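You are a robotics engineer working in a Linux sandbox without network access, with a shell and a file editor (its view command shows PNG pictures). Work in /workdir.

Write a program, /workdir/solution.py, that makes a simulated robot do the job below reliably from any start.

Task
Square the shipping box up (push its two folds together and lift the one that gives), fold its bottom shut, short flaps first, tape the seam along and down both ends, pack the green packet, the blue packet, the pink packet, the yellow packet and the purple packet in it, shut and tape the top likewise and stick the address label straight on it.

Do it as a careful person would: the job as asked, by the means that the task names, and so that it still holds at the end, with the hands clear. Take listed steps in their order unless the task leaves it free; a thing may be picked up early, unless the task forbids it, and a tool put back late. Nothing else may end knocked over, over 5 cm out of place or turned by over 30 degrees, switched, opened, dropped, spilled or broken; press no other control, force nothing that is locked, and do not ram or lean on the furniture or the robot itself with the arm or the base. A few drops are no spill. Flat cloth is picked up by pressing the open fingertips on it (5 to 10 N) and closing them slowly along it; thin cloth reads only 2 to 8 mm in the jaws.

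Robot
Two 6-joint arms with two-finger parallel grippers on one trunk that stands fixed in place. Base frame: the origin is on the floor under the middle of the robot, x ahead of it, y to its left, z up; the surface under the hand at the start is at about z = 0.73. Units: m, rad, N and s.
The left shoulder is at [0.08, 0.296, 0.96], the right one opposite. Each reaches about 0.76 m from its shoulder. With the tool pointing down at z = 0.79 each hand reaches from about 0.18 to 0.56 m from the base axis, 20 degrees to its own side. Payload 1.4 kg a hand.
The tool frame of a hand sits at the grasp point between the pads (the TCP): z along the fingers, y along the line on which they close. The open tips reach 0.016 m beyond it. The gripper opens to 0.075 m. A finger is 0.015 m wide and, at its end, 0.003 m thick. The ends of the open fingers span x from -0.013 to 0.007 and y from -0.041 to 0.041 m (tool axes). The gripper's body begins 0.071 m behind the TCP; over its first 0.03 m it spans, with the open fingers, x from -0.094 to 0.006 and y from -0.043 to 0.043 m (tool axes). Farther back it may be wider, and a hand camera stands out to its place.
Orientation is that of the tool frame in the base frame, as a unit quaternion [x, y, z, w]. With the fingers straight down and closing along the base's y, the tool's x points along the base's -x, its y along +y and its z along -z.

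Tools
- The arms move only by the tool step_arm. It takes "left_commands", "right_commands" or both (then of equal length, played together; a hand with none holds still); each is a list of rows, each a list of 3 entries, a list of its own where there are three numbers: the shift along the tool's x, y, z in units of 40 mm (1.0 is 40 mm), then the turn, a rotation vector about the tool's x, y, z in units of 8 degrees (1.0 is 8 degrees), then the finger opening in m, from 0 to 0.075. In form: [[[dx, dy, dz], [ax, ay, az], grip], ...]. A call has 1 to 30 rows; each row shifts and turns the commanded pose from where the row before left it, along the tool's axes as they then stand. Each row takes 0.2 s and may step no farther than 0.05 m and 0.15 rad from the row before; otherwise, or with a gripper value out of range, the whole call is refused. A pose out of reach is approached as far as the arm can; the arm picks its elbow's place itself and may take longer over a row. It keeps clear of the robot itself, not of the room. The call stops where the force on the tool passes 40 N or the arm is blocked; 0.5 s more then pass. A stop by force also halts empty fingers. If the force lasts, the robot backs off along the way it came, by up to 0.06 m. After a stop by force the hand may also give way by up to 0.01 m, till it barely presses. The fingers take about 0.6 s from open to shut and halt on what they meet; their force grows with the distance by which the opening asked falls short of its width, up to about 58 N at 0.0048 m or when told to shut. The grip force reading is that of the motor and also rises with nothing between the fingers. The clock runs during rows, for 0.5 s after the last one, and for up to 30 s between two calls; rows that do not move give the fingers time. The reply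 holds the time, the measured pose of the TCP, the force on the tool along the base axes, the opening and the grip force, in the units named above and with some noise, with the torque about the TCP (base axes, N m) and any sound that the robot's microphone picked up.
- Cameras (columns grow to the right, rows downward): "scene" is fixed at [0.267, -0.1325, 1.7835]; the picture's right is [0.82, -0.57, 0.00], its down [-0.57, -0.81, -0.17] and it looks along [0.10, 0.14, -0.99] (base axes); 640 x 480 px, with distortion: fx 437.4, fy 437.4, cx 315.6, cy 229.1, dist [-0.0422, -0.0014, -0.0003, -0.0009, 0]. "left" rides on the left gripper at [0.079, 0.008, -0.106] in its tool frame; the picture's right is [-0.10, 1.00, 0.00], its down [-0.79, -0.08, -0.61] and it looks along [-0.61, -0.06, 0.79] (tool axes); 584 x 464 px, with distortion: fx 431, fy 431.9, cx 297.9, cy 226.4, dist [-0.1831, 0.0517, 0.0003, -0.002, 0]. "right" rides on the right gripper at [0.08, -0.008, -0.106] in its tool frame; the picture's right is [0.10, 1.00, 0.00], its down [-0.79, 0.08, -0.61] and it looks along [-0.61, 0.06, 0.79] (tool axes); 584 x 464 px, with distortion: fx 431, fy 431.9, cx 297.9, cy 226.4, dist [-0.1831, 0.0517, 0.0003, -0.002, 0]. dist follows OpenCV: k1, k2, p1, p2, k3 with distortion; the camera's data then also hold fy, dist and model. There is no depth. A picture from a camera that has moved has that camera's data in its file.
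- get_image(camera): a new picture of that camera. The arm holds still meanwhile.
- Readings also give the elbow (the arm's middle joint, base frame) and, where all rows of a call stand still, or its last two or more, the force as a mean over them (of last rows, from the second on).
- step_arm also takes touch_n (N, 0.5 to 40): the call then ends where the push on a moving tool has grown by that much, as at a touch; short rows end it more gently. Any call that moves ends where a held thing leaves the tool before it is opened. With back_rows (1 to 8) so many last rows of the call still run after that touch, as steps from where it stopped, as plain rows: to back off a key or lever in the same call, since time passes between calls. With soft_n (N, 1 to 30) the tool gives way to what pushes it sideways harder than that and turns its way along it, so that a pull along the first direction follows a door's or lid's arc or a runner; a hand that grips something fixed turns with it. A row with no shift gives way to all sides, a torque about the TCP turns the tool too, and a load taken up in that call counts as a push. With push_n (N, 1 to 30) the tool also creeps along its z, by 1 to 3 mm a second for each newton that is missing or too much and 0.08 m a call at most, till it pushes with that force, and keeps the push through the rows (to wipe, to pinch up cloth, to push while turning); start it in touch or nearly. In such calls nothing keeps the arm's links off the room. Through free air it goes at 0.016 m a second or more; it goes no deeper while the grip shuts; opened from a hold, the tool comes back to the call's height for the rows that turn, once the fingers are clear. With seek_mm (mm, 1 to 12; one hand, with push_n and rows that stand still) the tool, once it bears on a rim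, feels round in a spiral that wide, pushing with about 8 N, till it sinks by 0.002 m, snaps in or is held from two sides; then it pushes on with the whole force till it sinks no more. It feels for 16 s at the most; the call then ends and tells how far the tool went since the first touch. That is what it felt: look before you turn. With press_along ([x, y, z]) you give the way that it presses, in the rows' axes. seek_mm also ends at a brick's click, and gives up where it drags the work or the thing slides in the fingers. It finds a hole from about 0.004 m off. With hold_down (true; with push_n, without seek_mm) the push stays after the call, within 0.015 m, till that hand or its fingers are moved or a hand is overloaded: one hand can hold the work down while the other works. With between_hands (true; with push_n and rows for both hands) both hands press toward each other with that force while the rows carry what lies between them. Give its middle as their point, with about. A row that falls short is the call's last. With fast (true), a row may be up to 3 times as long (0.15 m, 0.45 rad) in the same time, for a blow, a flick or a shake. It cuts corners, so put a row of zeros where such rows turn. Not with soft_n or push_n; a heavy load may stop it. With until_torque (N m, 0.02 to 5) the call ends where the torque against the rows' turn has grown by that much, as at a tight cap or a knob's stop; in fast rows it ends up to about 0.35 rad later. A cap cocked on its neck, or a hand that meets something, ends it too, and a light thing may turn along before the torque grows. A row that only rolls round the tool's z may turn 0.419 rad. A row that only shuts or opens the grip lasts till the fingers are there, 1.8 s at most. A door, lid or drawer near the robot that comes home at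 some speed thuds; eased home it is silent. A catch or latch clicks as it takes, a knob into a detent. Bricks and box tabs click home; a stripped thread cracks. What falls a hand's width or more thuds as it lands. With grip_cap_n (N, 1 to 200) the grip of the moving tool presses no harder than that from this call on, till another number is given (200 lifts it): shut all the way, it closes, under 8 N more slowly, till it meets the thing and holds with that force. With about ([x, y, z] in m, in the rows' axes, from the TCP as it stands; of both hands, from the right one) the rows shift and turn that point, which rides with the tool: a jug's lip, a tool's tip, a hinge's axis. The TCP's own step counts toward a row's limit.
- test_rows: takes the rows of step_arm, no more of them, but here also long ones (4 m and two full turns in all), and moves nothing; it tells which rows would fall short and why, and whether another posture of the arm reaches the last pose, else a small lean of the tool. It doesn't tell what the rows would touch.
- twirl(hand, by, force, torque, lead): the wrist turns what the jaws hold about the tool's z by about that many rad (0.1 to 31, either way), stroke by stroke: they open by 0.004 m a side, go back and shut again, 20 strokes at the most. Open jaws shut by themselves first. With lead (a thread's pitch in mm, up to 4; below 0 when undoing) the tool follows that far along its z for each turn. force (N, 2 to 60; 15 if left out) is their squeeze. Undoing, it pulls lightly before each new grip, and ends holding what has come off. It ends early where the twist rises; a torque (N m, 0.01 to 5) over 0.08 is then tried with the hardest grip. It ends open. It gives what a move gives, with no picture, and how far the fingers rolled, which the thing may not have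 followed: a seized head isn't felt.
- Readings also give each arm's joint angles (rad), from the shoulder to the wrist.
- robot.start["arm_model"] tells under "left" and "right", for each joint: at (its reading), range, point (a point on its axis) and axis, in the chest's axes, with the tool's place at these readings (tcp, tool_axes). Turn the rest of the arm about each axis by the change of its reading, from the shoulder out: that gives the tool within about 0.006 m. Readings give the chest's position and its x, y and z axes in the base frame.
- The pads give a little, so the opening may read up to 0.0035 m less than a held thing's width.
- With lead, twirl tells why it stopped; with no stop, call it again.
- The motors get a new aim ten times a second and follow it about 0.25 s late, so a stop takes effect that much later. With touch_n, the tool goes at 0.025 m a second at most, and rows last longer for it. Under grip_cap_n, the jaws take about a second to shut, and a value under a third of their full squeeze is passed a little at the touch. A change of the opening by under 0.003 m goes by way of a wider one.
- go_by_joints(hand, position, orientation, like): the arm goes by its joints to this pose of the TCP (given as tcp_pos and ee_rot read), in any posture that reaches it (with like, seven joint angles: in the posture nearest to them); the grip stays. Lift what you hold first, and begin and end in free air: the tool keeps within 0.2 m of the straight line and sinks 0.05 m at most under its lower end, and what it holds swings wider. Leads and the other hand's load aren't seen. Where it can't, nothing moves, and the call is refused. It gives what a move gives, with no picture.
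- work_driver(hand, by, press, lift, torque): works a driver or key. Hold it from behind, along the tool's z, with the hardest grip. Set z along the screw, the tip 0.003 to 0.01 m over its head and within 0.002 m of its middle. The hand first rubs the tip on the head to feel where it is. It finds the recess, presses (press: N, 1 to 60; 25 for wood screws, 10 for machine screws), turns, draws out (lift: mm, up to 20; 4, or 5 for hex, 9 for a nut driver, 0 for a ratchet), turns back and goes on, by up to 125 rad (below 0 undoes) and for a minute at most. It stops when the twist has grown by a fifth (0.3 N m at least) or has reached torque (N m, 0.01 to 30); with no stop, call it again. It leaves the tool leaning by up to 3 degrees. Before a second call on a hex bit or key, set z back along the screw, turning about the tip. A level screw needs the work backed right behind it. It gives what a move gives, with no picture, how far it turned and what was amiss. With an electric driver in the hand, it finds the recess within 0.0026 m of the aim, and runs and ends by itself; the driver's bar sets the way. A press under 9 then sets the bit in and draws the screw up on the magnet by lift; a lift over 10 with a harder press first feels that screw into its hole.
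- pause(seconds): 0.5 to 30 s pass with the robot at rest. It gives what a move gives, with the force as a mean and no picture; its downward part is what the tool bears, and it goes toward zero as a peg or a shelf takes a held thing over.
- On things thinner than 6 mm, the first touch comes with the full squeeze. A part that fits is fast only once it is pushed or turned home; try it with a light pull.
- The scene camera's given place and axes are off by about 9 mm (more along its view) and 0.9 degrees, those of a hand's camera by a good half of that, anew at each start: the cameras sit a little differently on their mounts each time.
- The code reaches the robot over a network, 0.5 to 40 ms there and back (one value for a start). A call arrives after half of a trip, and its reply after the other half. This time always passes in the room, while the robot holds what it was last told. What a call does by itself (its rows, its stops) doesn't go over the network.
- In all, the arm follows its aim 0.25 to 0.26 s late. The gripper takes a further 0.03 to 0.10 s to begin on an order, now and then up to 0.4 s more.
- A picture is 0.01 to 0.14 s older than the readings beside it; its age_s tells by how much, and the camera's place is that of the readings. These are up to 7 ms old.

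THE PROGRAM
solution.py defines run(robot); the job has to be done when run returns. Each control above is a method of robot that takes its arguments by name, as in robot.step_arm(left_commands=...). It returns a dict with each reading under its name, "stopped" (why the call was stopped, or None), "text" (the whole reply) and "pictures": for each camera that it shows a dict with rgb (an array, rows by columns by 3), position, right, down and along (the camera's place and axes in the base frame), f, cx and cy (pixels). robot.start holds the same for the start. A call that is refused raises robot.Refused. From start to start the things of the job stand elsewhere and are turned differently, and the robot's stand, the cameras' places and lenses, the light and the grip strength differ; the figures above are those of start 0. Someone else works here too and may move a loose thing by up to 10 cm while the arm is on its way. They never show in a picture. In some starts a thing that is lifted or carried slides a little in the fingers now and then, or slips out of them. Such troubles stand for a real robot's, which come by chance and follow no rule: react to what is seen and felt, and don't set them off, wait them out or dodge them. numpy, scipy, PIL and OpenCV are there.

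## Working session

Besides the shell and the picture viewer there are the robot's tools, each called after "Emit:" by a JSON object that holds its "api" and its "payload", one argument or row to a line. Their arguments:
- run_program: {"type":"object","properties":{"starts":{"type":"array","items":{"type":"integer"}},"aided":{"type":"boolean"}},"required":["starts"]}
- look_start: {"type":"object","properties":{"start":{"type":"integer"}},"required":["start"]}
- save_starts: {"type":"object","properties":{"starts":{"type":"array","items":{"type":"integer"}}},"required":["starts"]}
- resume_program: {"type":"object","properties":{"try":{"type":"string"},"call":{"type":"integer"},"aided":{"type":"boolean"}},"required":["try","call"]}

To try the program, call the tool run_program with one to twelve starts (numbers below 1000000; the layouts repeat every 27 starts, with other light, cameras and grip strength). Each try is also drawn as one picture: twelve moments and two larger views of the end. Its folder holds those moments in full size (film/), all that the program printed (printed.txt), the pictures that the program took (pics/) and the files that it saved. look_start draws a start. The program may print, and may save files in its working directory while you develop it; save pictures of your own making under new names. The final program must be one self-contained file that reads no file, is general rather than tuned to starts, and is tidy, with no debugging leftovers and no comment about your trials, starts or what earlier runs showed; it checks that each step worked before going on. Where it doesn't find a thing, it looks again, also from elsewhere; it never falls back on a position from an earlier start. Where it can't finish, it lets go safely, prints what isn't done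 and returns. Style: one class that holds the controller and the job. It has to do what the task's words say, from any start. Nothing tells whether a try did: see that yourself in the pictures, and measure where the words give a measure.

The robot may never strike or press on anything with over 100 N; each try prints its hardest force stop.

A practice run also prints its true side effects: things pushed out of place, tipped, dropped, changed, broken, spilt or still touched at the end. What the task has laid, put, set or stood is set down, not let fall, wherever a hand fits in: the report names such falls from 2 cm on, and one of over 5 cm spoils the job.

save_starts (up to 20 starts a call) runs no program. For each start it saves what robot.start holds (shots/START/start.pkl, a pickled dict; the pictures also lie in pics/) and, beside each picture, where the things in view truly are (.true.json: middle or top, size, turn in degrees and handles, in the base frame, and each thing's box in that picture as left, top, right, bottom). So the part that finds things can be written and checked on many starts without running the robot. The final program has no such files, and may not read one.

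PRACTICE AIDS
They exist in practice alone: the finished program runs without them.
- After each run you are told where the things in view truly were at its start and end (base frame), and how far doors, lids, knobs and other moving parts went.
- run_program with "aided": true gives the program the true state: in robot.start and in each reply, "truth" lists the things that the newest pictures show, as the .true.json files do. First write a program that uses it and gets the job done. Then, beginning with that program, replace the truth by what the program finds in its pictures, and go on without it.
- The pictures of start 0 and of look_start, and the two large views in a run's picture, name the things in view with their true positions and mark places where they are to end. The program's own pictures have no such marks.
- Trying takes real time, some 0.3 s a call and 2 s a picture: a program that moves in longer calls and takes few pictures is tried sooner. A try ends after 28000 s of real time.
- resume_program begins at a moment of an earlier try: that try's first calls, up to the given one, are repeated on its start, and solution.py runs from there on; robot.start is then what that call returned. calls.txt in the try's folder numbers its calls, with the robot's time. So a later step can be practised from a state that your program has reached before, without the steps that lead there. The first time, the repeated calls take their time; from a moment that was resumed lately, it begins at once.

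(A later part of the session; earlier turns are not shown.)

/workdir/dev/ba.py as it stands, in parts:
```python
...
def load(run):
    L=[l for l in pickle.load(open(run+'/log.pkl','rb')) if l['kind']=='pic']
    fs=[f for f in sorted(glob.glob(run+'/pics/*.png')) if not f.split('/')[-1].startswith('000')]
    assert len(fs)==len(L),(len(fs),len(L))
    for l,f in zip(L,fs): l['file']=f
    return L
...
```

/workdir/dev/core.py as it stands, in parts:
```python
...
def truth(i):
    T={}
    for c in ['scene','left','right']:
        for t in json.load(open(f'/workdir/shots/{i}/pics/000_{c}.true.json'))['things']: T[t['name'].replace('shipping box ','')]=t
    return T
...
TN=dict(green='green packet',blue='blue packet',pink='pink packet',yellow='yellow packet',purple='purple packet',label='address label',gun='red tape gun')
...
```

```bash
cd /workdir; cat dev/core.py dev/t_b.py dev/t_c.py; ls runs
```

```text
import glob,sys,pickle,json,types
import numpy as np
np.set_printoptions(precision=4,suppress=True,linewidth=200)
exec(compile(''.join(open(f).read() for f in sorted(glob.glob('/workdir/src/*.py'))),'solution','exec'))
def offline(i=0):
    s=pickle.load(open(f'/workdir/shots/{i}/start.pkl','rb'))
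    return BoxPacker(types.SimpleNamespace(start=s))
def truth(i):
    T={}
    for c in ['scene','left','right']:
        for t in json.load(open(f'/workdir/shots/{i}/pics/000_{c}.true.json'))['things']: T[t['name'].replace('shipping box ','')]=t
    return T
def imread(f): return cv2.imread(f)[:,:,::-1].copy()
def imwrite(f,a): cv2.imwrite(f,np.ascontiguousarray(a[:,:,::-1]) if a.ndim==3 else a)
def draw(b,view,img,pts,col=(0,255,0),s=1,closed=False,n=10):
    pts=np.array(pts,float)
    if closed: pts=np.vstack([pts,pts[:1]])
    for a,c in zip(pts,pts[1:]):
        px=b.project(view,a+(c-a)*np.linspace(0,1,n)[:,None])
        for u,v in zip(px,px[1:]):
            if u[0]>-90 and v[0]>-90: cv2.line(img,tuple(np.round(((u+.5)*s-.5)*16).astype(int)),tuple(np.round(((v+.5)*s-.5)*16).astype(int)),col,1,cv2.LINE_AA,4)
def ortho(b,view,z,x0=0.15,x1=0.8,y0=-0.3,y1=0.6,res=0.001):
    xs=np.arange(x1,x0,-res);ys=np.arange(y1,y0,-res)
    px=b.project(view,np.stack([*np.meshgrid(xs,ys,indexing='ij'),np.full((len(xs),len(ys)),z)],-1)).astype('f')
    return cv2.remap(view['rgb'],px[...,0],px[...,1],cv2.INTER_CUBIC)
def load_run(R,ck='end'):
    """controller with the run's calibration, its records and its views by call number"""
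    st=int(R.rstrip('/').split('start')[-1].split('_')[0])
    b=offline(st%27); b.__dict__.update(pickle.load(open(f'{R}/ck_{ck}.pkl','rb')))
    rec=pickle.load(open(f'{R}/rec.pkl','rb')); V={}
    for r in rec:
        if 'view' in r:
            v=dict(r['view'],n=r['n']); v['rgb']=imread('%s/v%04d_%s.png'%(R,r['n'],v['name'])); v['truth']={t['name'].replace('shipping box ',''):t for t in r['reply'].get('truth') or []}; v['rec']=r; V[r['n']]=v
    return b,rec,V
def plane_view(b,view,o,u,v,ur,vr,res=0.0005,grid=0.02,gain=1.0):
    us=np.arange(ur[0],ur[1],res); vs=np.arange(vr[1],vr[0],-res)
    px=b.project(view,o+us[None,:,None]*u+vs[:,None,None]*v).astype('f')
    im=cv2.remap(view['rgb'],px[...,0],px[...,1],cv2.INTER_CUBIC)
    if gain!=1: im=(255*(im/255.)**(1/gain)).astype('u1')
    if grid:
        ov=im.copy()
        for g in np.arange(np.ceil(ur[0]/grid),ur[1]/grid)*grid:
            x=int(round((g-ur[0])/res)); cv2.line(ov,(x,0),(x,len(im)),(0,255,255)); cv2.putText(im,'%d'%round(g*1000),(x+1,10),0,0.33,(255,255,0))
        for g in np.arange(np.ceil(vr[0]/grid),vr[1]/grid)*grid:
            y=int(round((vr[1]-g)/res)); cv2.line(ov,(0,y),(im.shape[1],y),(0,255,255)); cv2.putText(im,'%d'%round(g*1000),(1,y-1),0,0.33,(255,255,0))
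        im=cv2.addWeighted(im,0.75,ov,0.25,0)
    return im
def kabsch(A,B):
    a,b=A.mean(0),B.mean(0); U,_,Vt=np.linalg.svd((B-b).T@(A-a)); R=U@np.diag([1,1,np.linalg.det(U@Vt)])@Vt; return R,b-R@a
def tour(n):
    d=pickle.load(open(f'/workdir/dev/tour{n}.pkl','rb')); b=offline(0); b.offset,b.mount,b.lens,b.base=d['offset'],d['mount'],d['lens'],d['base']
    for h in HANDS: b.aim[h]=b.goal[h]=PARK.copy(); b.state[h+'_joint angles']=np.insert(PARK,2,0)
    for v in d['views']:
        if v['name']!='scene': b.state[v['name']+'_joint angles']=np.insert(v['q'],2,0)
        v['clear']=b.clear_of_robot(v)
        for h in HANDS: b.state[h+'_joint angles']=np.insert(PARK,2,0)
    b.grey={c:b.table_grey([v for v in d['views'] if v['name']==c]) for c in b.lens}
    return b,d['views'],d['T'],d['points']
def show_fit(b,name,view,blocks,hiders,s=2,reach=0.005,pad=25):
    pts,dirs=b.edge_points(blocks); i,sd,off,w=b.find_edges(name,view,pts,dirs,stack(blocks),stack(hiders),reach)
    im=(255*(view['rgb']/255)**0.7).astype('u1'); im[view['clear']==0]//=2; im=cv2.resize(im,None,fx=s,fy=s,interpolation=cv2.INTER_CUBIC)
    for p,q,ww in zip(b.project(view,pts[i]),b.project(view,pts[i]+sd*off[:,None]),w):
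        P,Q=(tuple(np.round(((x+.5)*s-.5)*16).astype(int)) for x in(p,q))
        cv2.line(im,P,Q,(255,0,0),1,cv2.LINE_AA,4); cv2.circle(im,P,16,(0,255,0) if ww>0.5 else (255,0,255),-1,cv2.LINE_AA,4)
    px=b.project(view,pts); px=px[px[:,0]>-90]
    if not len(px) or pad is None: return im
    lo=np.maximum(px.min(0)-pad,0).astype(int)*s; hi=np.maximum(px.max(0)+pad,1).astype(int)*s
    return im[lo[1]:hi[1],lo[0]:hi[0]]
TOURS=(27,28,32,34,37,42,47,48,52)
def tile(ims,cols):
    h=max(i.shape[0] for i in ims); w=max(i.shape[1] for i in ims); W=np.zeros((h*-(-len(ims)//cols),w*cols,3),'u1')
    for k,i in enumerate(ims): W[k//cols*h:k//cols*h+i.shape[0],k%cols*w:k%cols*w+i.shape[1]]=i if i.ndim==3 else i[...,None]
    return W

TN=dict(green='green packet',blue='blue packet',pink='pink packet',yellow='yellow packet',purple='purple packet',label='address label',gun='red tape gun')
def levelled(n):
    b,V,T,P=tour(n); rot,sh=b.level(V); b.shift_frame(rot,sh,V); return b,V,T,P@rot.T+sh
exec('WALLS'+open('/workdir/dev/harness.py').read().split('\nWALLS')[1].split('def true_box')[0])
def old_views(R):
    """views of an old run with masks and the true box"""
    b,rec,V=load_run(R); b.fixed=list(FIXED); b.things={}; b.packed={}; b.box=None; out=[]; box=None; st=None
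    b.cargo={h:np.zeros((0,5)) for h in HANDS}
    for r in rec:
        if 'left_tcp_pos' in r['reply'] and r['name']!='test_rows': st=r['reply']
        T={t['name'].replace('shipping box ',''):t for t in r['reply'].get('truth') or []}
        if r['n'] in V and st:
            v=V[r['n']]; b.state=st; b.grip={h:max(0,st[h+'_finger_gap']) for h in HANDS}; v['clear']=b.clear_of_robot(v)
            if 'more' in r and r['more'].get('box') and box is None: box=Box(*r['more']['box'][1:])
            if sum('flap' in k for k in T)>1:
                try: box=fit_truth(T,box)[0]
                except Exception: continue
                v['box']=box; out.append(v)
    return b,out
exec(open('/workdir/dev/core.py').read())
import time
ims=[]
for n in TOURS:
    b,V,T,P=levelled(n); t=time.time()
    lf=b.find_leaflet(P); b.fixed.append(lf); foot=lf[0]-lf[1]@[0,0,0.17]
    R={}
    for name in('label','gun',*PACKETS):
        sc,seen,pose,share=b.locate(name,V); b.things[name]=pose; one=b.locate(name,V[:1])
        R[name]=(sc,seen,share,one)
    edge=b.find_table_edge(V[0])
    A=np.array([b.things[k][0] for k in R]+[b.panels(b.box)[2][0]]); B=np.array([T[TN[k]]['centre'] for k in R]+[T['shipping box']['centre']])
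    A[:,2]=B[:,2]=0; K,s=kabsch(np.vstack([A,A+Z]),np.vstack([B,B+Z])); yaw=heading(K[:,0])
    print(n,'yaw %.1f'%yaw,'edge %.3f'%edge,'leaflet',foot.round(2),'lean %.0f'%np.degrees(np.arccos(lf[1][2,2])),'box',((K@A[-1]+s-B[-1])[:2]*1000).round(1),'%.1f'%(heading(b.box.rot[:,0])+yaw-180-T['shipping box']['yaw']),'%.1fs'%(time.time()-t))
    o=''
    for k,(sc,seen,share,one) in R.items():
        def err(p): return '%s %.1f'%(((K@p[0]+s-T[TN[k]]['centre'])[:2]*1000).round(0).astype(int),(heading(p[1][:,0])+yaw-T[TN[k]]['yaw']+45)%90-45)
        o+='   %s %.2f %.2f %.2f %s | %.2f %s'%(k[:3],sc,seen,share,err(b.things[k]),one[3],err(one[2]))
        if k=='green' or k=='purple': o+='\n'
    print(o,end='')
    im=ortho(b,V[0],0.73,0.05,0.95,-0.45,0.85,0.004); im[int((0.95-edge)/0.004),::4]=(255,0,0); ims.append(im)
    if n==37: ex=[show_fit(b,k,V[i],placed(OUTLINES[k],*b.things[k]),b.solids(but=[k]),s) for k,i,s in(('gun',0,2),('gun',1,1),('label',0,3),('purple',0,3),('blue',3,2),('label',13,1))]
imwrite('/workdir/v/a.png',tile(ims+ex,5))
exec(open('/workdir/dev/core.py').read())
import time
ims=[]; rng=np.random.default_rng(0); grey=None
for R in ('036','040','043','048','050'):
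    b,V=old_views(f'/workdir/runs/{R}_start9'); V=[v for v in V if v['name']=='scene']
    b.grey={'scene':b.table_grey(V[:1])}
    for v in V:
        T=v['box']; t=time.time()
        if np.abs(T.rot[2]).max()<0.99: continue
        k=np.abs(T.rot[2]).argmax(); R0=turn(cross(T.rot[:,k]*np.sign(T.rot[2,k]),Z))@T.rot
        g=Box(T.centre+rng.normal(0,0.01,3),about(Z,rng.normal(0,4))@R0,90,np.round(T.flaps/90)*90)
        free=T.flaps.max()<20
        sc,seen,B,share=b.locate_box([v],g,0.1,(90,70,110) if free else (90,),(0,1) if 0 else ())
        print(R,v['n'],'%.2f %.2f %.2f'%(sc,seen,share),((B.centre-T.centre)*1000).round(1),'yaw %.1f skew %.1f'%(np.degrees(turn_of(B.rot@R0.T)[2]),B.skew-T.skew),T.flaps[int(T.rot[2,2]>0.5)].round(),(B.flaps-T.flaps)[int(T.rot[2,2]>0.5)].round(),'%.1f'%(time.time()-t))
        ims.append(show_fit(b,'box',v,b.panels(B),FIXED,2)[:400,:400])
imwrite('/workdir/v/a.png',tile(ims[::2],5))
003_start2
004_start9
005_start16
005_start3
005_start9
006_start16
006_start2
006_start7
006_start9
007_start9
008_start9
009_start9
010_start9
011_start9
012_start9
013_start9
014_start9
015_start9
016_start9
017_start9
018_start9
019_start9
020_start9
021_start9
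022_start9
023_start9
024_start9
025_start9
026_start9
027_start9
028_start9
029_start9
030_start9
031_start2
031_start9
032_start9
033_start2
033_start9
034_start2
034_start9
035_start9
036_start9
037_start9
038_start9
039_start9
040_start9
041_start9
042_start9
043_start9
044_start9
045_start9
046_start9
047_start9
048_start9
049_start9
050_start9
051_start9
052_start27
052_start28
052_start32
052_start34
052_start37
052_start42
052_start47
052_start48
052_start52
```

```bash
cd /workdir; python3 dev/t_b.py 2>&1 | grep leaflet; cat dev/plot.py; python3 - <<'E'
exec(open('/workdir/dev/core.py').read())
for i in range(27):
    T=truth(i); b=T['shipping box']
    print(i,'box',np.round(b['centre'][:2],2),'%.0f'%b['yaw'],' '.join('%s(%.2f,%.2f)'%(k[:2],*T[v]['centre'][:2]) for k,v in TN.items() if v in T))
E
```

```text
27 yaw -1.7 edge 0.230 leaflet [0.73 0.08 0.73] lean 30 box [-0.2 -0.1] 0.1 12.9s
28 yaw -3.6 edge 0.176 leaflet [0.64 0.16 0.73] lean 30 box [-0.2  0.1] 0.1 10.9s
32 yaw -0.1 edge 0.188 leaflet [0.66 0.17 0.73] lean 29 box [-0.1 -0.5] 0.4 9.8s
34 yaw 0.6 edge 0.200 leaflet [0.6  0.   0.73] lean 30 box [-1.1  0.4] 0.1 9.0s
37 yaw -2.3 edge 0.323 leaflet [0.8  0.12 0.73] lean 30 box [-0.1 -0.3] 0.1 9.0s
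42 yaw -2.2 edge 0.227 leaflet [0.7  0.09 0.73] lean 30 box [-0.2 -1.5] 0.6 6.7s
47 yaw 4.1 edge 0.305 leaflet [0.77 0.13 0.73] lean 30 box [-0.3 -0.4] 0.1 7.1s
48 yaw -0.7 edge 0.200 leaflet [0.66 0.16 0.73] lean 30 box [-1.   0.1] 0.4 6.0s
52 yaw 1.3 edge 0.233 leaflet [0.71 0.08 0.73] lean 30 box [-0.5 -0.2] 0.5 6.5s
exec(open('/workdir/dev/core.py').read())
S=400
def px(p): return (int((0.62-p[1])*S*16),int((0.85-p[0])*S*16))
def rect(im,c,yaw,sz,col,fill=False):
    R=about(Z,yaw)[:2,:2]; P=[np.array(c[:2])+R@[a*sz[0]/2,b*sz[1]/2] for a,b in((1,1),(1,-1),(-1,-1),(-1,1))]
    P=np.array([px(p) for p in P])
    cv2.fillPoly(im,[P],col,cv2.LINE_AA,4) if fill else cv2.polylines(im,[P],True,col,1,cv2.LINE_AA,4)
def layout(i):
    T=truth(i); im=np.full((300,420,3),255,'u1')
    rect(im,(0.05,0),0,(0.23,0.82),(190,190,190),True)
    b=T['shipping box']; F=about(Z,b['yaw']+90); c=np.array(b['centre'])
    rect(im,c+F@[0,-0.085,0],b['yaw']+90,(0.273,0.41),(200,140,60))
    cv2.line(im,px(c+F@[-0.165,0.5,0]),px(c+F@[-0.165,-0.45,0]),(0,0,0),1,cv2.LINE_AA,4)
    for k,col in (('green',(0,160,0)),('blue',(0,0,255)),('pink',(255,120,160)),('yellow',(220,200,0)),('purple',(140,0,200))):
        t=T.get(k+' packet')
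        if t: rect(im,t['centre'],t['yaw'],t['size'],col,True)
    l=T.get('address label')
    if l:
        R=about(Z,l['yaw']+90); rect(im,np.array(l['centre'])+R@[0.026,0,0],l['yaw']+90,(0.12,0.118),(60,60,60)); rect(im,l['centre'],l['yaw'],l['size'],(0,0,0))
    g=T.get('red tape gun')
    if g: rect(im,g['centre'],g['yaw'],g['size'],(255,0,0))
    for s in (1,-1): cv2.circle(im,px((0.08,s*0.296)),int(0.46*S*16),(0,200,200),1,cv2.LINE_AA,4)
    cv2.putText(im,'%d x%.3f y%.3f %d'%(i,c[0],c[1],b['yaw']+90),(2,12),0,0.45,(0,0,0))
    return im
if __name__=='__main__':
    I=[layout(i) for i in range(27)]+[np.full((300,420,3),255,'u1')]
    imwrite('v/a.png',cv2.resize(np.vstack([np.hstack(I[k:k+4]) for k in range(0,28,4)]),None,fx=0.8,fy=0.8,interpolation=cv2.INTER_AREA))
0 box [0.42 0.23] -87 gr(0.63,0.30) bl(0.65,0.19) pi(0.62,0.09) ye(0.65,-0.03) pu(0.33,-0.14) la(0.47,-0.12)
1 box [0.36 0.18] -90 gr(0.57,0.22) bl(0.58,0.11) pi(0.60,0.03) ye(0.56,-0.12) pu(0.22,-0.17) la(0.43,-0.20) gu(0.42,0.41)
2 box [0.49 0.25] -95 gr(0.68,0.34) bl(0.68,0.22) pi(0.64,-0.16) ye(0.66,-0.05) pu(0.40,-0.13) la(0.52,-0.13)
3 box [0.42 0.24] -90 gr(0.61,0.32) bl(0.61,0.20) pi(0.64,0.06) ye(0.62,-0.13) pu(0.36,-0.15) la(0.48,-0.15)
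4 box [0.44 0.21] -80 gr(0.66,0.25) bl(0.66,0.15) pi(0.62,-0.16) ye(0.66,0.02) pu(0.36,-0.20) la(0.47,-0.18)
5 box [0.36 0.28] -92 gr(0.57,0.38) bl(0.58,0.26) pi(0.56,0.16) ye(0.58,0.02) pu(0.28,-0.06) la(0.41,-0.10)
6 box [0.38 0.22] -73 gr(0.60,0.33) bl(0.63,0.21) pi(0.64,0.06) ye(0.67,-0.11) pu(0.39,-0.15) la(0.49,-0.14)
7 box [0.28 0.19] -83 gr(0.55,0.24) bl(0.51,0.14) pi(0.54,0.00) ye(0.54,-0.09) pu(0.22,-0.17) la(0.37,-0.19)
8 box [0.42 0.18] -90 gr(0.61,0.27) bl(0.61,0.15) pi(0.61,-0.04) ye(0.64,-0.13) pu(0.38,-0.23) la(0.48,-0.20)
9 box [0.42 0.18] -90 gr(0.61,0.27) bl(0.61,0.15) pi(0.65,0.03) ye(0.65,-0.13) pu(0.39,-0.20) la(0.48,-0.20)
10 box [0.45 0.15] -89 gr(0.73,0.27) bl(0.65,0.14) pi(0.76,-0.20) ye(0.66,-0.01) pu(0.48,-0.19) la(0.58,-0.20)
11 box [0.42 0.18] -90 gr(0.61,0.27) bl(0.60,0.17) pi(0.66,0.05) ye(0.38,-0.23) pu(0.28,-0.24) la(0.48,-0.20) gu(0.47,0.41)
12 box [0.46 0.18] -90 gr(0.66,0.27) bl(0.66,0.15) pi(0.66,0.04) ye(0.68,-0.06) pu(0.36,-0.16) la(0.53,-0.20) gu(0.52,0.41)
13 box [0.42 0.28] -90 gr(0.61,0.37) bl(0.61,0.25) pi(0.64,0.13) ye(0.62,0.04) pu(0.34,-0.15) la(0.48,-0.10)
14 box [0.35 0.18] -72 gr(0.62,0.26) bl(0.59,0.13) pi(0.64,-0.03) ye(0.65,-0.13) pu(0.37,-0.19) la(0.49,-0.17)
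15 box [0.42 0.2 ] -99 gr(0.64,0.27) bl(0.63,0.13) pi(0.59,0.01) ye(0.63,-0.10) pu(0.35,-0.13) la(0.47,-0.19)
16 box [0.42 0.24] -90 gr(0.61,0.32) bl(0.61,0.20) pi(0.63,0.08) ye(0.65,-0.11) pu(0.29,-0.14) la(0.48,-0.15)
17 box [0.47 0.21] -103 gr(0.68,0.26) bl(0.69,0.15) pi(0.65,0.04) ye(0.67,-0.07) pu(0.39,-0.19) la(0.51,-0.17)
18 box [0.42 0.24] -90 gr(0.61,0.32) bl(0.65,0.02) pi(0.65,0.10) ye(0.63,-0.14) pu(0.32,-0.16) la(0.48,-0.15)
19 box [0.41 0.24] -82 gr(0.69,0.37) bl(0.69,0.16) pi(0.64,0.06) ye(0.66,-0.05) pu(0.41,-0.12) la(0.52,-0.10)
20 box [0.46 0.24] -90 gr(0.69,0.31) bl(0.68,0.19) pi(0.66,0.09) ye(0.69,-0.02) pu(0.37,-0.11) la(0.53,-0.15)
21 box [0.37 0.28] -90 gr(0.58,0.38) bl(0.57,0.23) pi(0.60,0.14) ye(0.48,-0.07) pu(0.24,-0.10) la(0.34,-0.08) gu(0.41,0.53)
22 box [0.41 0.16] -83 gr(0.68,0.28) bl(0.69,0.17) pi(0.67,0.07) ye(0.70,-0.08) pu(0.42,-0.20) la(0.52,-0.19)
23 box [0.38 0.26] -83 gr(0.57,0.34) bl(0.61,0.16) pi(0.61,0.05) ye(0.56,-0.04) pu(0.26,-0.11) la(0.43,-0.15) gu(0.47,0.47)
24 box [0.42 0.27] -79 gr(0.66,0.34) bl(0.65,0.21) pi(0.70,-0.02) ye(0.68,0.12) pu(0.39,-0.10) la(0.52,-0.09)
25 box [0.36 0.19] -74 gr(0.61,0.26) bl(0.65,0.14) pi(0.64,0.05) ye(0.63,-0.15) pu(0.35,-0.20) la(0.46,-0.17)
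26 box [0.42 0.18] -90 gr(0.61,0.27) bl(0.62,0.16) pi(0.61,0.05) ye(0.65,-0.10) pu(0.37,-0.19) la(0.48,-0.20)
```

```bash
cd /workdir; python3 dev/plot.py
```

```text
(no output)
```

View /workdir/v/a.png

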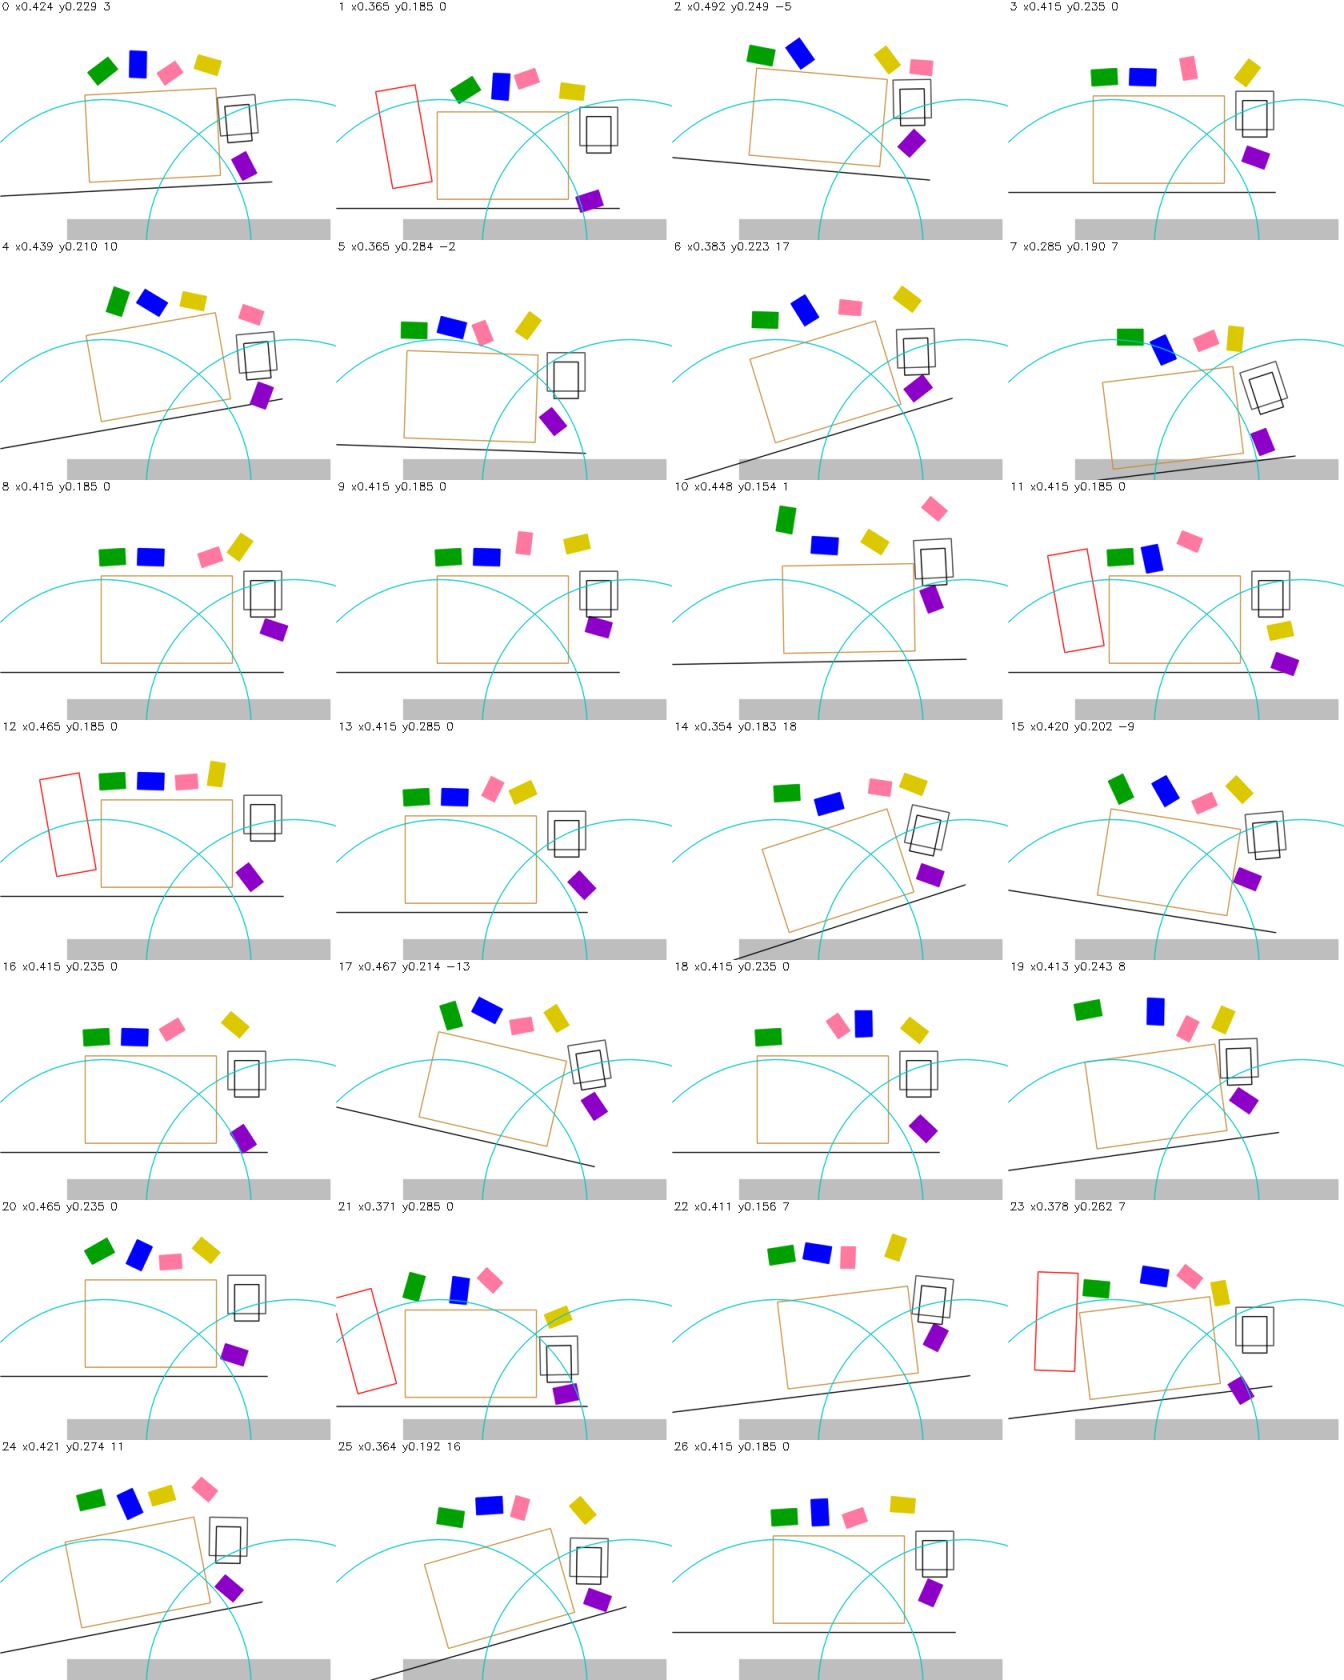

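```bash
cd /workdir; grep -h -E "heard|roller|rip|snap" runs/042_start9/log.txt | cut -c1-260 | head -40; echo; grep -h -E "heard|roller|flaps|MARK|label" runs/050_start9/log.txt | cut -c1-230 | head -70; python3 - <<'E'
import pickle
rec=pickle.load(open('/workdir/runs/050_start9/rec.pkl','rb'))
for r in rec:
    if r['reply'].get('heard'): print(r['n'],repr(r['reply']['heard']))
print(rec[5]['reply'].keys())
E
```

```text
#80    roller [-127.1    1.4  -56.3] force [3.8 0.8 0.7] tilt 1 slip [-2.   5.7 -0.7]
#81 179.4 |l [ 0.243 -0.007  1.106] e[3.5 2.6 0.2] 1.5d F[ 5.5  1.1 -0.2] g21.8/60  heard: rip
#81    roller [-127.2   -0.3   -9.1] force [3.7 1.7 1.4] tilt 1 slip [-2.9  5.4 -0.5]
#82    roller [-112.    -7.3   19.5] force [0.1 2.  0.7] tilt 4 slip [-2.8  3.3 -0.8]
#83 182.1 |l [0.276 0.006 1.127] e[-2.  -1.7 -1.6] 0.8d F[-0.6  1.7 -5.9] g21.8/60  heard: rip
#83    roller [-97.   -1.5  10.2] force [ 0.1  1.5 -4.7] tilt -0 slip [-4.1  2.6 -0.5]
#84 183.4 |l [0.306 0.019 1.127] e[-3.  -1.8 -1.3] 1.3d F[ 0.3  0.7 -6.5] g21.8/60  heard: rip
#84    roller [-67.2  -1.5  10. ] force [ 0.7  0.8 -5.9] tilt -1 slip [-4.4  2.8 -1. ]
#85    roller [-66.7  -1.5  10.2] force [ 0.6  0.9 -5.8] tilt -1 slip [-4.5  2.1 -1.4]
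#86 190.5 |l [0.394 0.058 1.129] e[-2.1 -0.8 -2.1] 1.2d F[ 0.7 -0.1 -6.2] g21.8/60  heard: rip, rip
#86    roller [-6.   0.3  9.9] force [ 0.4  0.4 -6.2] tilt -11 slip [-4.1  2.2 -1.4]
#87 195.9 |l [0.595 0.147 1.077] e[-1.1 -0.2 -1.6] 1.0d F[ 2.6 -0.2 -3.3] g21.8/60  heard: rip, rip, rip, rip
#87    roller [86.3  0.6  8.2] force [ 0.1 -0.1 -4.9] tilt -51 slip [-2.   2.7 -2.2]
#88 197.9 |l [0.652 0.171 1.061] e[  8.    3.  -17.4] 4.8d F[ 0.  -0.2 -1.9] g21.8/60  heard: rip
#88    roller [158.5  -1.9 -16.2] force [-0.8 -0.8 -0.7] tilt -47 slip [-0.   1.2 -2.2]
#89 200.0 |l [0.641 0.165 1.044] e[-1.6 -2.1 -2.2] 0.8d F[-6.4 -1.1 -1.8] g21.8/60  heard: rip
#89    roller [133.8   0.2 -22.8] force [-4.2 -0.2  1. ] tilt -52 slip [-3.2 -2.3  0.7]
#90 201.6 |l [0.641 0.165 1.012] e[-1.2 -2.2  0.3] 0.7d F[-6.8 -1.  -3.4] g21.8/60  heard: rip
#90    roller [133.6  -0.8 -54.8] force [-4.9  0.3 -0.7] tilt -52 slip [-3.9 -1.1  1.1]
#92    roller [134.8  -0.6 -57.5] force [-2.2  0.1 -0.7] tilt -42 slip [-3.6 -1.5  0.3]
#93 204.9 |l [0.589 0.145 1.052] e[0.9 1.5 3. ] 1.0d F[-3.2 -1.1 -2.3] g21.8/60  heard: snap
#93    roller [139.7  -0.2 -53.2] force [-2.4 -0.7 -1. ] tilt -31 slip [-2.6 -1.8 -0.6]
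#94    roller [170.6  -0.1 -52.8] force [-0.6  0.2 -0.6] tilt -30 slip [-2.2  1.1 -3.3]
#95    roller [164.7  -2.5  21.1] force [-0.9  1.  -2.1] tilt -31 slip [-2.6 -0.8  0.3]
#96    roller [55.6 -1.8 67.2] force [-0.2 -0.5 -1.3] tilt -9 slip [-2.1  0.4 -0.2]

#232 MARK yawed
#237    flaps [91. 92. 90. 90.] [array([33., 19.,  9.]), array([ 78., -13.,  -0.])]
#238    flaps [91. 92. 90. 90.] [array([32., 15., -1.]), array([ 77., -18.,  -1.])]
#239    flaps [91. 92. 90. 90.] [array([32., 15., -1.]), array([ 77., -18.,  -1.])]
#240 MARK long2
#244    flaps [91. 92. 90. 90.] [array([32., 15., -0.]), array([ 76., -18.,  -0.])]
#248 598.6 |l [ 0.293 -0.003  0.977] e[5.4 0.8 0.7] 1.7d F[ 6.4 -0.1 -1.3] g21.8/59  heard: rip
#248    roller [-125.7   -4.1  -53.6] force [3.  5.1 4.7] tilt 1
#249 600.9 |l [ 0.299 -0.001  1.049] e[11.   3.6  9. ] 5.3d F[-3.   5.2 -0.4] g21.8/60  heard: snap, rip
#249    roller [-110.3   -9.4   19.6] force [-0.7  3.9  2.3] tilt 4
#250 603.3 |l [0.35  0.029 1.04 ] e[-4.2 -2.7 -3.2] 1.2d F[-1.7  3.5 -5.7] g21.8/60  heard: rip, rip
#250    roller [-68.1  -0.9   8.2] force [ 0.3  2.1 -4.4] tilt -1
#252 614.1 |l [0.595 0.164 1.008] e[-2.2 -1.4 -1.4] 0.5d F[ 2.2  0.2 -5.3] g21.8/60  heard: rip, rip, rip, rip
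#253 615.4 |l [0.628 0.182 0.992] e[-0.5 -0.6 -2.4] 1.4d F[ 1.8  0.3 -4.8] g21.8/60  heard: rip
#253    roller [87.6 -0.9  6.4] force [-0.5  0.2 -5.9] tilt -51
#254 617.3 |l [0.674 0.208 0.977] e[  3.8   1.9 -17.4] 4.7d F[-0.4  0.2 -2.8] g21.8/60  heard: rip
#254    roller [149.5  -1.7 -16. ] force [-1.  -0.2 -1.3] tilt -47
#255 620.7 |l [0.67  0.203 0.931] e[-3.  -3.8  4.2] 1.1d F[-6.8 -1.1 -4.4] g21.8/60  heard: rip, rip
#255    roller [132.   -1.2 -51.7] force [-5.1  0.6 -1.2] tilt -52
#256 623.4 |l [0.612 0.173 0.973] e[1.6 0.5 4.3] 1.2d F[-3.1 -1.  -3.7] g21.8/59  heard: snap, rip, snap
#256    roller [139.7  -2.9 -51.8] force [-2.3  0.1 -2.6] tilt -27
#257    roller [161.4  -1.4  11.7] force [-0.6  1.3 -0.7] tilt -26
#266 MARK taped2
#278 MARK back
#278 label -90 0.9992527339110981 [39.9253]
#281     label [0.48, -0.2, 0.805] [ -95. -275.  -29.] size [0.076, 0.114, 0.0] yaw -90.0 tilt 0 [0.804, 0.806]  tips [ 0.451 -0.202  0.804]
#283     label [0.48, -0.2, 0.808] [ -95. -275.  -26.] size [0.076, 0.114, 0.0] yaw -90.0 tilt 0 [0.805, 0.812]  tips [ 0.442 -0.202  0.809]
#285     label [0.485, -0.199, 0.817] [ -90. -277.  -17.] size [0.076, 0.114, 0.0] yaw -90.0 tilt 0 [0.805, 0.829]  tips [ 0.445 -0.201  0.816]
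#287     label [0.486, -0.195, 0.847] [ -88. -274.   13.] size [0.076, 0.114, 0.0] yaw -89.0 tilt 49 [0.805, 0.888]  tips [ 0.461 -0.2    0.877]
#290     label [0.483, -0.196, 0.906] [ -91. -273.   72.] size [0.076, 0.114, 0.0] yaw -89.0 tilt 51 [0.863, 0.948]  tips [ 0.459 -0.201  0.936]
#290 MARK peeled
#293     label [0.43, 0.136, 0.925] [23. 43. 91.] size [0.076, 0.114, 0.0] yaw -61.0 tilt 51 [0.883, 0.968]  tips [0.41  0.121 0.956]
#295     label [0.429, 0.135, 0.882] [22. 43. 48.] size [0.076, 0.114, 0.0] yaw -61.0 tilt 52 [0.839, 0.925]  tips [0.409 0.121 0.914]
#297     label [0.42, 0.129, 0.871] [11. 42. 37.] size [0.076, 0.114, 0.0] yaw -61.0 tilt 40 [0.834, 0.907]  tips [0.394 0.112 0.897]
#299     label [0.411, 0.124, 0.857] [ 1. 42. 23.] size [0.076, 0.114, 0.0] yaw -61.0 tilt 22 [0.834, 0.879]  tips [0.379 0.104 0.868]
#301     label [0.408, 0.124, 0.847] [-2. 43. 13.] size [0.076, 0.114, 0.0] yaw -61.0 tilt 0 [0.834, 0.859]  tips [0.375 0.103 0.847]
#303     label [0.408, 0.124, 0.847] [-2. 43. 13.] size [0.076, 0.114, 0.0] yaw -61.0 tilt 0 [0.834, 0.859]  tips [0.375 0.103 0.847]
#306     label [0.408, 0.124, 0.847] [-2. 43. 13.] size [0.076, 0.114, 0.0] yaw -61.0 tilt 0 [0.834, 0.859]  tips [0.374 0.104 0.847]
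#308     label [0.407, 0.123, 0.844] [-3. 43. 10.] size [0.076, 0.114, 0.0] yaw -61.0 tilt 0 [0.834, 0.854]  tips [0.378 0.105 0.848]
#310     label [0.403, 0.121, 0.836] [-8. 43.  2.] size [0.076, 0.114, 0.0] yaw -61.0 tilt 0 [0.834, 0.837]  tips [0.348 0.086 0.847]
#312     label [0.403, 0.121, 0.836] [-8. 43.  2.] size [0.076, 0.114, 0.0] yaw -61.0 tilt 0 [0.834, 0.837]  tips [0.335 0.081 0.896]
#314     label [0.398, 0.117, 0.836] [-14.  42.   2.] size [0.076, 0.114, 0.0] yaw -60.0 tilt 0 [0.834, 0.837]  tips [ 0.276 -0.407  1.066]
#315     label [0.39, 0.11, 0.836] [-25.  40.   2.] size [0.076, 0.114, 0.0] yaw -59.0 tilt 0 [0.834, 0.837]  tips [ 0.276 -0.407  1.066]
#316     label [0.386, 0.108, 0.836] [-29.  40.   2.] size [0.076, 0.114, 0.0] yaw -58.0 tilt 0 [0.834, 0.837]  tips [ 0.276 -0.407  1.067]
#318     label [0.386, 0.108, 0.836] [-29.  40.   2.] size [0.076, 0.114, 0.0] yaw -58.0 tilt 0 [0.834, 0.837]  tips [ 0.276 -0.407  1.067]
#320     label [0.386, 0.108, 0.836] [-29.  40.   2.] size [0.076, 0.114, 0.0] yaw -58.0 tilt 0 [0.834, 0.837]  tips [ 0.276 -0.407  1.067]
#320 MARK end
248 'rip'
249 'snap, rip'
250 'rip, rip'
252 'rip, rip, rip, rip'
253 'rip'
254 'rip'
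255 'rip, rip'
256 'snap, rip, snap'
dict_keys(['stopped', 'text', 'clock', 'left_tcp_pos', 'left_ee_rot', 'left_ft_force', 'left_mean force', 'left_moment', 'left_finger_gap', 'left_finger_force', 'left_joint angles', 'left_elbow', 'right_tcp_pos', 'right_ee_rot', 'right_ft_force', 'right_mean force', 'right_moment', 'right_finger_gap', 'right_finger_force', 'right_joint angles', 'right_elbow', "left joints allow a turn about the tool's z of", 'chest position', 'chest axes', 'truth'])
```

```bash
cd /workdir; cut -c1-250 runs/034_start9/log.txt | tail -42; grep -n -A12 "short" runs/048_start9/log.txt | cut -c1-250 | head -30
```

```text
#15 28.5 |l [0.378 0.264 0.761] e[-2.8 -0.8 -1.6] 0.3d F[-0.1  0.1 -0. ] g0.0/41 |r [0.376 0.051 0.761] e[-4.7  1.  -0.5] 0.4d F[ 0.2 -0.3  0.1] g0.1/45  
#16 29.6 |l [0.376 0.265 0.756] e[-5.3 -0.2  2.7] 0.8d F[ 1.3 -0.1 -7.9] g0.0/42 |r [0.377 0.049 0.758] e[-4.5 -0.5  5.8] 0.5d F[ 1.   1.6 -6.1] g0.1/44  
#17 32.2 |l [0.368 0.347 0.756] e[ 6.5 -8.2  2.9] 2.8d F[-1.1  2.  -3.6] g0.0/41 |r [0.372 0.129 0.759] e[ 10.9 -10.7   6.6] 2.2d F[-0.5  3.8 -7.4] g0.1/45  
#18 33.3 |l [0.363 0.353 0.785] e[ 1.9 -2.1  0.2] 1.0d F[-0.3  0.7  1.3] g0.0/41 |r [0.365 0.137 0.781] e[ 3.3 -2.8 -2.3] 1.1d F[-0.3  0.4  0.9] g0.1/44  
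#19 BOX [0.41  0.178 0.737] a [-0.01  1.   -0.  ] h [1.   0.01 0.  ] skew 2.0 [[0, 0, 0, 0], [0, 0, 0, 0]] err 0.5
#20 35.0 |l [0.406 0.402 0.774] e[1.  0.3 0.8] 0.3d F[-0.   0.1  0.3] g0.0/41  
#21 37.6 |r [ 0.408 -0.047  0.771] e[ 1.  -1.2 -1.7] 0.3d F[-0.2 -0.2  1.1] g0.1/45  
#22 39.7 |l [0.402 0.402 0.745] e[-2.9  0.5 -0.3] 0.2d F[-0.1 -0.6 -2.4] g0.0/41 |r [ 0.399 -0.051  0.745] e[-7.8 -4.7  0.7] 1.7d F[ 2.5  3.5 -6.9] g0.1/45  
#23 42.0 |l [0.404 0.389 0.747] e[-0.9 -3.3  2. ] 0.7d F[-0.  -4.7 -0.5] g0.0/41 |r [ 0.407 -0.034  0.754] e[0.5 3.5 2.9] 0.7d F[ 0.8  5.4 -1.4] g0.1/45  
#23 level [0.0016 0.0085] [np.float64(0.0037265041624964246), np.float64(0.011446759140083529)] 0.4089884014582122
#24 43.4 |l [0.404 0.388 0.774] e[-0.6 -4.5 -0.8] 1.0d F[-0.3 -5.9  1.1] g0.0/41 |r [ 0.407 -0.034  0.777] e[ 0.1  2.8 -0.1] 0.4d F[-0.1  6.   1.2] g0.1/45  
#25 44.7 |l [0.405 0.386 0.777] e[ 0.6 -6.   2.2] 1.2d F[  0.1 -10.6   0.8] g0.0/41 |r [ 0.406 -0.033  0.777] e[-0.8  4.   0.2] 0.6d F[-0.1 10.7  1.3] g0.1/45  
#26 47.1 |l [0.403 0.38  0.783] e[ -1.4 -12.2   8.3] 2.6d F[  0.6 -23.3   0.1] g0.0/41 |r [ 0.406 -0.026  0.783] e[-1.  11.2  6.1] 1.7d F[-1.  23.6  3. ] g0.1/45  
#26 BOX [0.409 0.178 0.768] a [-0.02  0.99  0.15] h [ 1.    0.02 -0.  ] skew 19.6 [[0, 0, 0, 0], [0, 0, 0, 0]] err 0.9
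#27 50.2 |l [0.395 0.371 0.805] e[-10.4   1.7  -0.4] 2.2d F[  2.1 -12.7  -1.1] g0.0/41 |r [ 0.423 -0.018  0.835] e[16.4 15.3 19. ] 5.5d F[-2.1  7.7  0.4] g0.1/45  
#27 BOX [0.414 0.178 0.806] a [-0.09  0.97  0.24] h [1.   0.09 0.  ] skew 44.9 [[0, 0, 0, 0], [0, 0, 0, 0]] err 0.6
#27 span 0.4056162394163119 0.376515105220868
#28 53.6 |l [0.408 0.251 0.875] e[ 1.3 -0.1 -1.8] 0.3d F[-0.2 -3.6  1.6] g0.0/41 |r [0.408 0.065 0.914] e[ 1.9 -3.5  1.2] 0.3d F[ 0.7  6.2 -3.4] g0.1/43  
#28 BOX [0.412 0.157 0.882] a [-0.02  0.83  0.55] h [ 1.    0.02 -0.  ] skew 135.0 [[0, 0, 0, 0], [0, 0, 0, 0]] err 0.6
#29 62.1  
#29 BOX [0.413 0.158 0.882] a [-0.02  0.83  0.55] h [ 1.    0.02 -0.  ] skew 135.0 [[0, 0, 0, 0], [0, 0, 0, 0]] err 0.8
#30 65.7 |l [0.405 0.322 0.77 ] e[-0.5  0.5  0.1] 0.2d F[0.1 0.2 0.3] g0.0/41 |r [ 0.407 -0.001  0.957] e[-0.2 -0.3  0.5] 0.3d F[ 0.1 -0.1  0.1] g0.1/45  
#31 BOX [0.408 0.155 0.819] a [-0.02  1.    0.  ] h [1.   0.02 0.  ] skew 91.8 [[0, 0, 0, 0], [0, 0, 0, 0]] err 0.6
#31 MARK squared
#31 l 1.44 [ 0. 20. 35.  0. 20. 35.]
#31 r 0.32 [-120.129   25.695    3.461   21.346]
#32 72.2 |l [0.399 0.314 0.826] e[-1.7 -1.  -0.6] 0.9d F[0.  0.6 0.6] g0.0/41  
#32 Traceback (most recent call last):
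  File "solution.py", line 1039, in run
    try: main(d)
         ~~~~^^^
  File "solution.py", line 1125, in main
    d.turn_box(st,l,r); b=true_box(d); d.mark('stood')
    ~~~~~~~~~~^^^^^^^^
  File "solution.py", line 830, in turn_box
    self.travel(hand, choice.path[0], choice.route[0].opening)
    ~~~~~~~~~~~^^^^^^^^^^^^^^^^^^^^^^^^^^^^^^^^^^^^^^^^^^^^^^^
  File "solution.py", line 477, in travel
    raise RuntimeError("no free way for the %s arm" % hand)
RuntimeError: no free way for the right arm

#32 MARK end
120:#209 short (np.float64(1.0), array([177.5136,  -9.7659,  60.1637,  41.8954,  22.8223,  17.1656,   2.752 , -12.766 ])) (np.float64(1.0), array([164.2437,  19.5685,  53.0358,  39.9991,  18.4336, -11.0756,  12.7848,  -6.5335]))
121-#210 494.6 |r [ 0.32  -0.067  0.901] e[-0.6 -2.8 -1.7] 0.5d F[ 2.8  4.9 -3.9] g0.1/44  
122-#211 498.7 |l [0.367 0.248 0.898] e[-4.4 -2.2 -5.7] 0.4d F[-0.8  1.4  2.5] g0.2/46  
123-#212 501.2 |l [0.361 0.179 0.883] e[-0.2  0.6 -3.2] 0.3d F[-1.1 -5.  -1.4] g0.2/46 |r [0.334 0.008 0.883] e[ 0.6 -0.8 -1.9] 0.3d F[ 1.1  5.7 -2.8] g0.1/46  
124-#212 BOX [0.348 0.093 0.782] a [-0.16 -0.99  0.  ] h [-0.  0.  1.] skew 90.0 [[90, 90, 90, 90], [49, 48, 1, -1]] err 0.7
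125-#213 504.2 |l [0.356 0.178 0.788] e[-3.2 -0.1 -3.7] 0.8d F[0.1 2.9 1.2] g0.2/46 |r [0.339 0.007 0.792] e[ 1.1 -0.4  0.4] 0.1d F[-0.5 -2.2 -2.3] g0.1/45  
126-#213 BOX [0.348 0.093 0.782] a [-0.16 -0.99 -0.  ] h [-0. -0.  1.] skew 90.0 [[90, 90, 90, 90], [147, 150, 1, -1]] err 0.7
127-#214 514.7  
128-#214 BOX [0.348 0.093 0.782] a [-0.16 -0.99  0.  ] h [-0.  0.  1.] skew 90.0 [[90, 90, 90, 90], [148, 151, 1, -1]] err 0.8
129-#215 517.2 |l [0.359 0.177 0.883] e[-2.9 -0.6 -2.9] 0.3d F[-0.1  1.2  2.3] g0.2/46 |r [0.332 0.006 0.884] e[-0.7 -2.6 -0.7] 0.4d F[ 0.9  1.4 -1.5] g0.1/44  
130-#215 BOX [0.348 0.093 0.782] a [-0.16 -0.99 -0.  ] h [-0. -0.  1.] skew 90.0 [[90, 90, 90, 90], [90, 92, 1, -1]] err 0.7
131-#216 521.0 |r [ 0.268 -0.401  1.077] e[0.3 0.4 2.6] 0.6d F[ 0.   0.1 -0.2] g0.1/44  
132-#217 BOX [0.348 0.093 0.782] a [-0.16 -0.99 -0.  ] h [ 0. -0.  1.] skew 90.0 [[90, 90, 90, 90], [90, 92, 1, -1]] err 0.7
```

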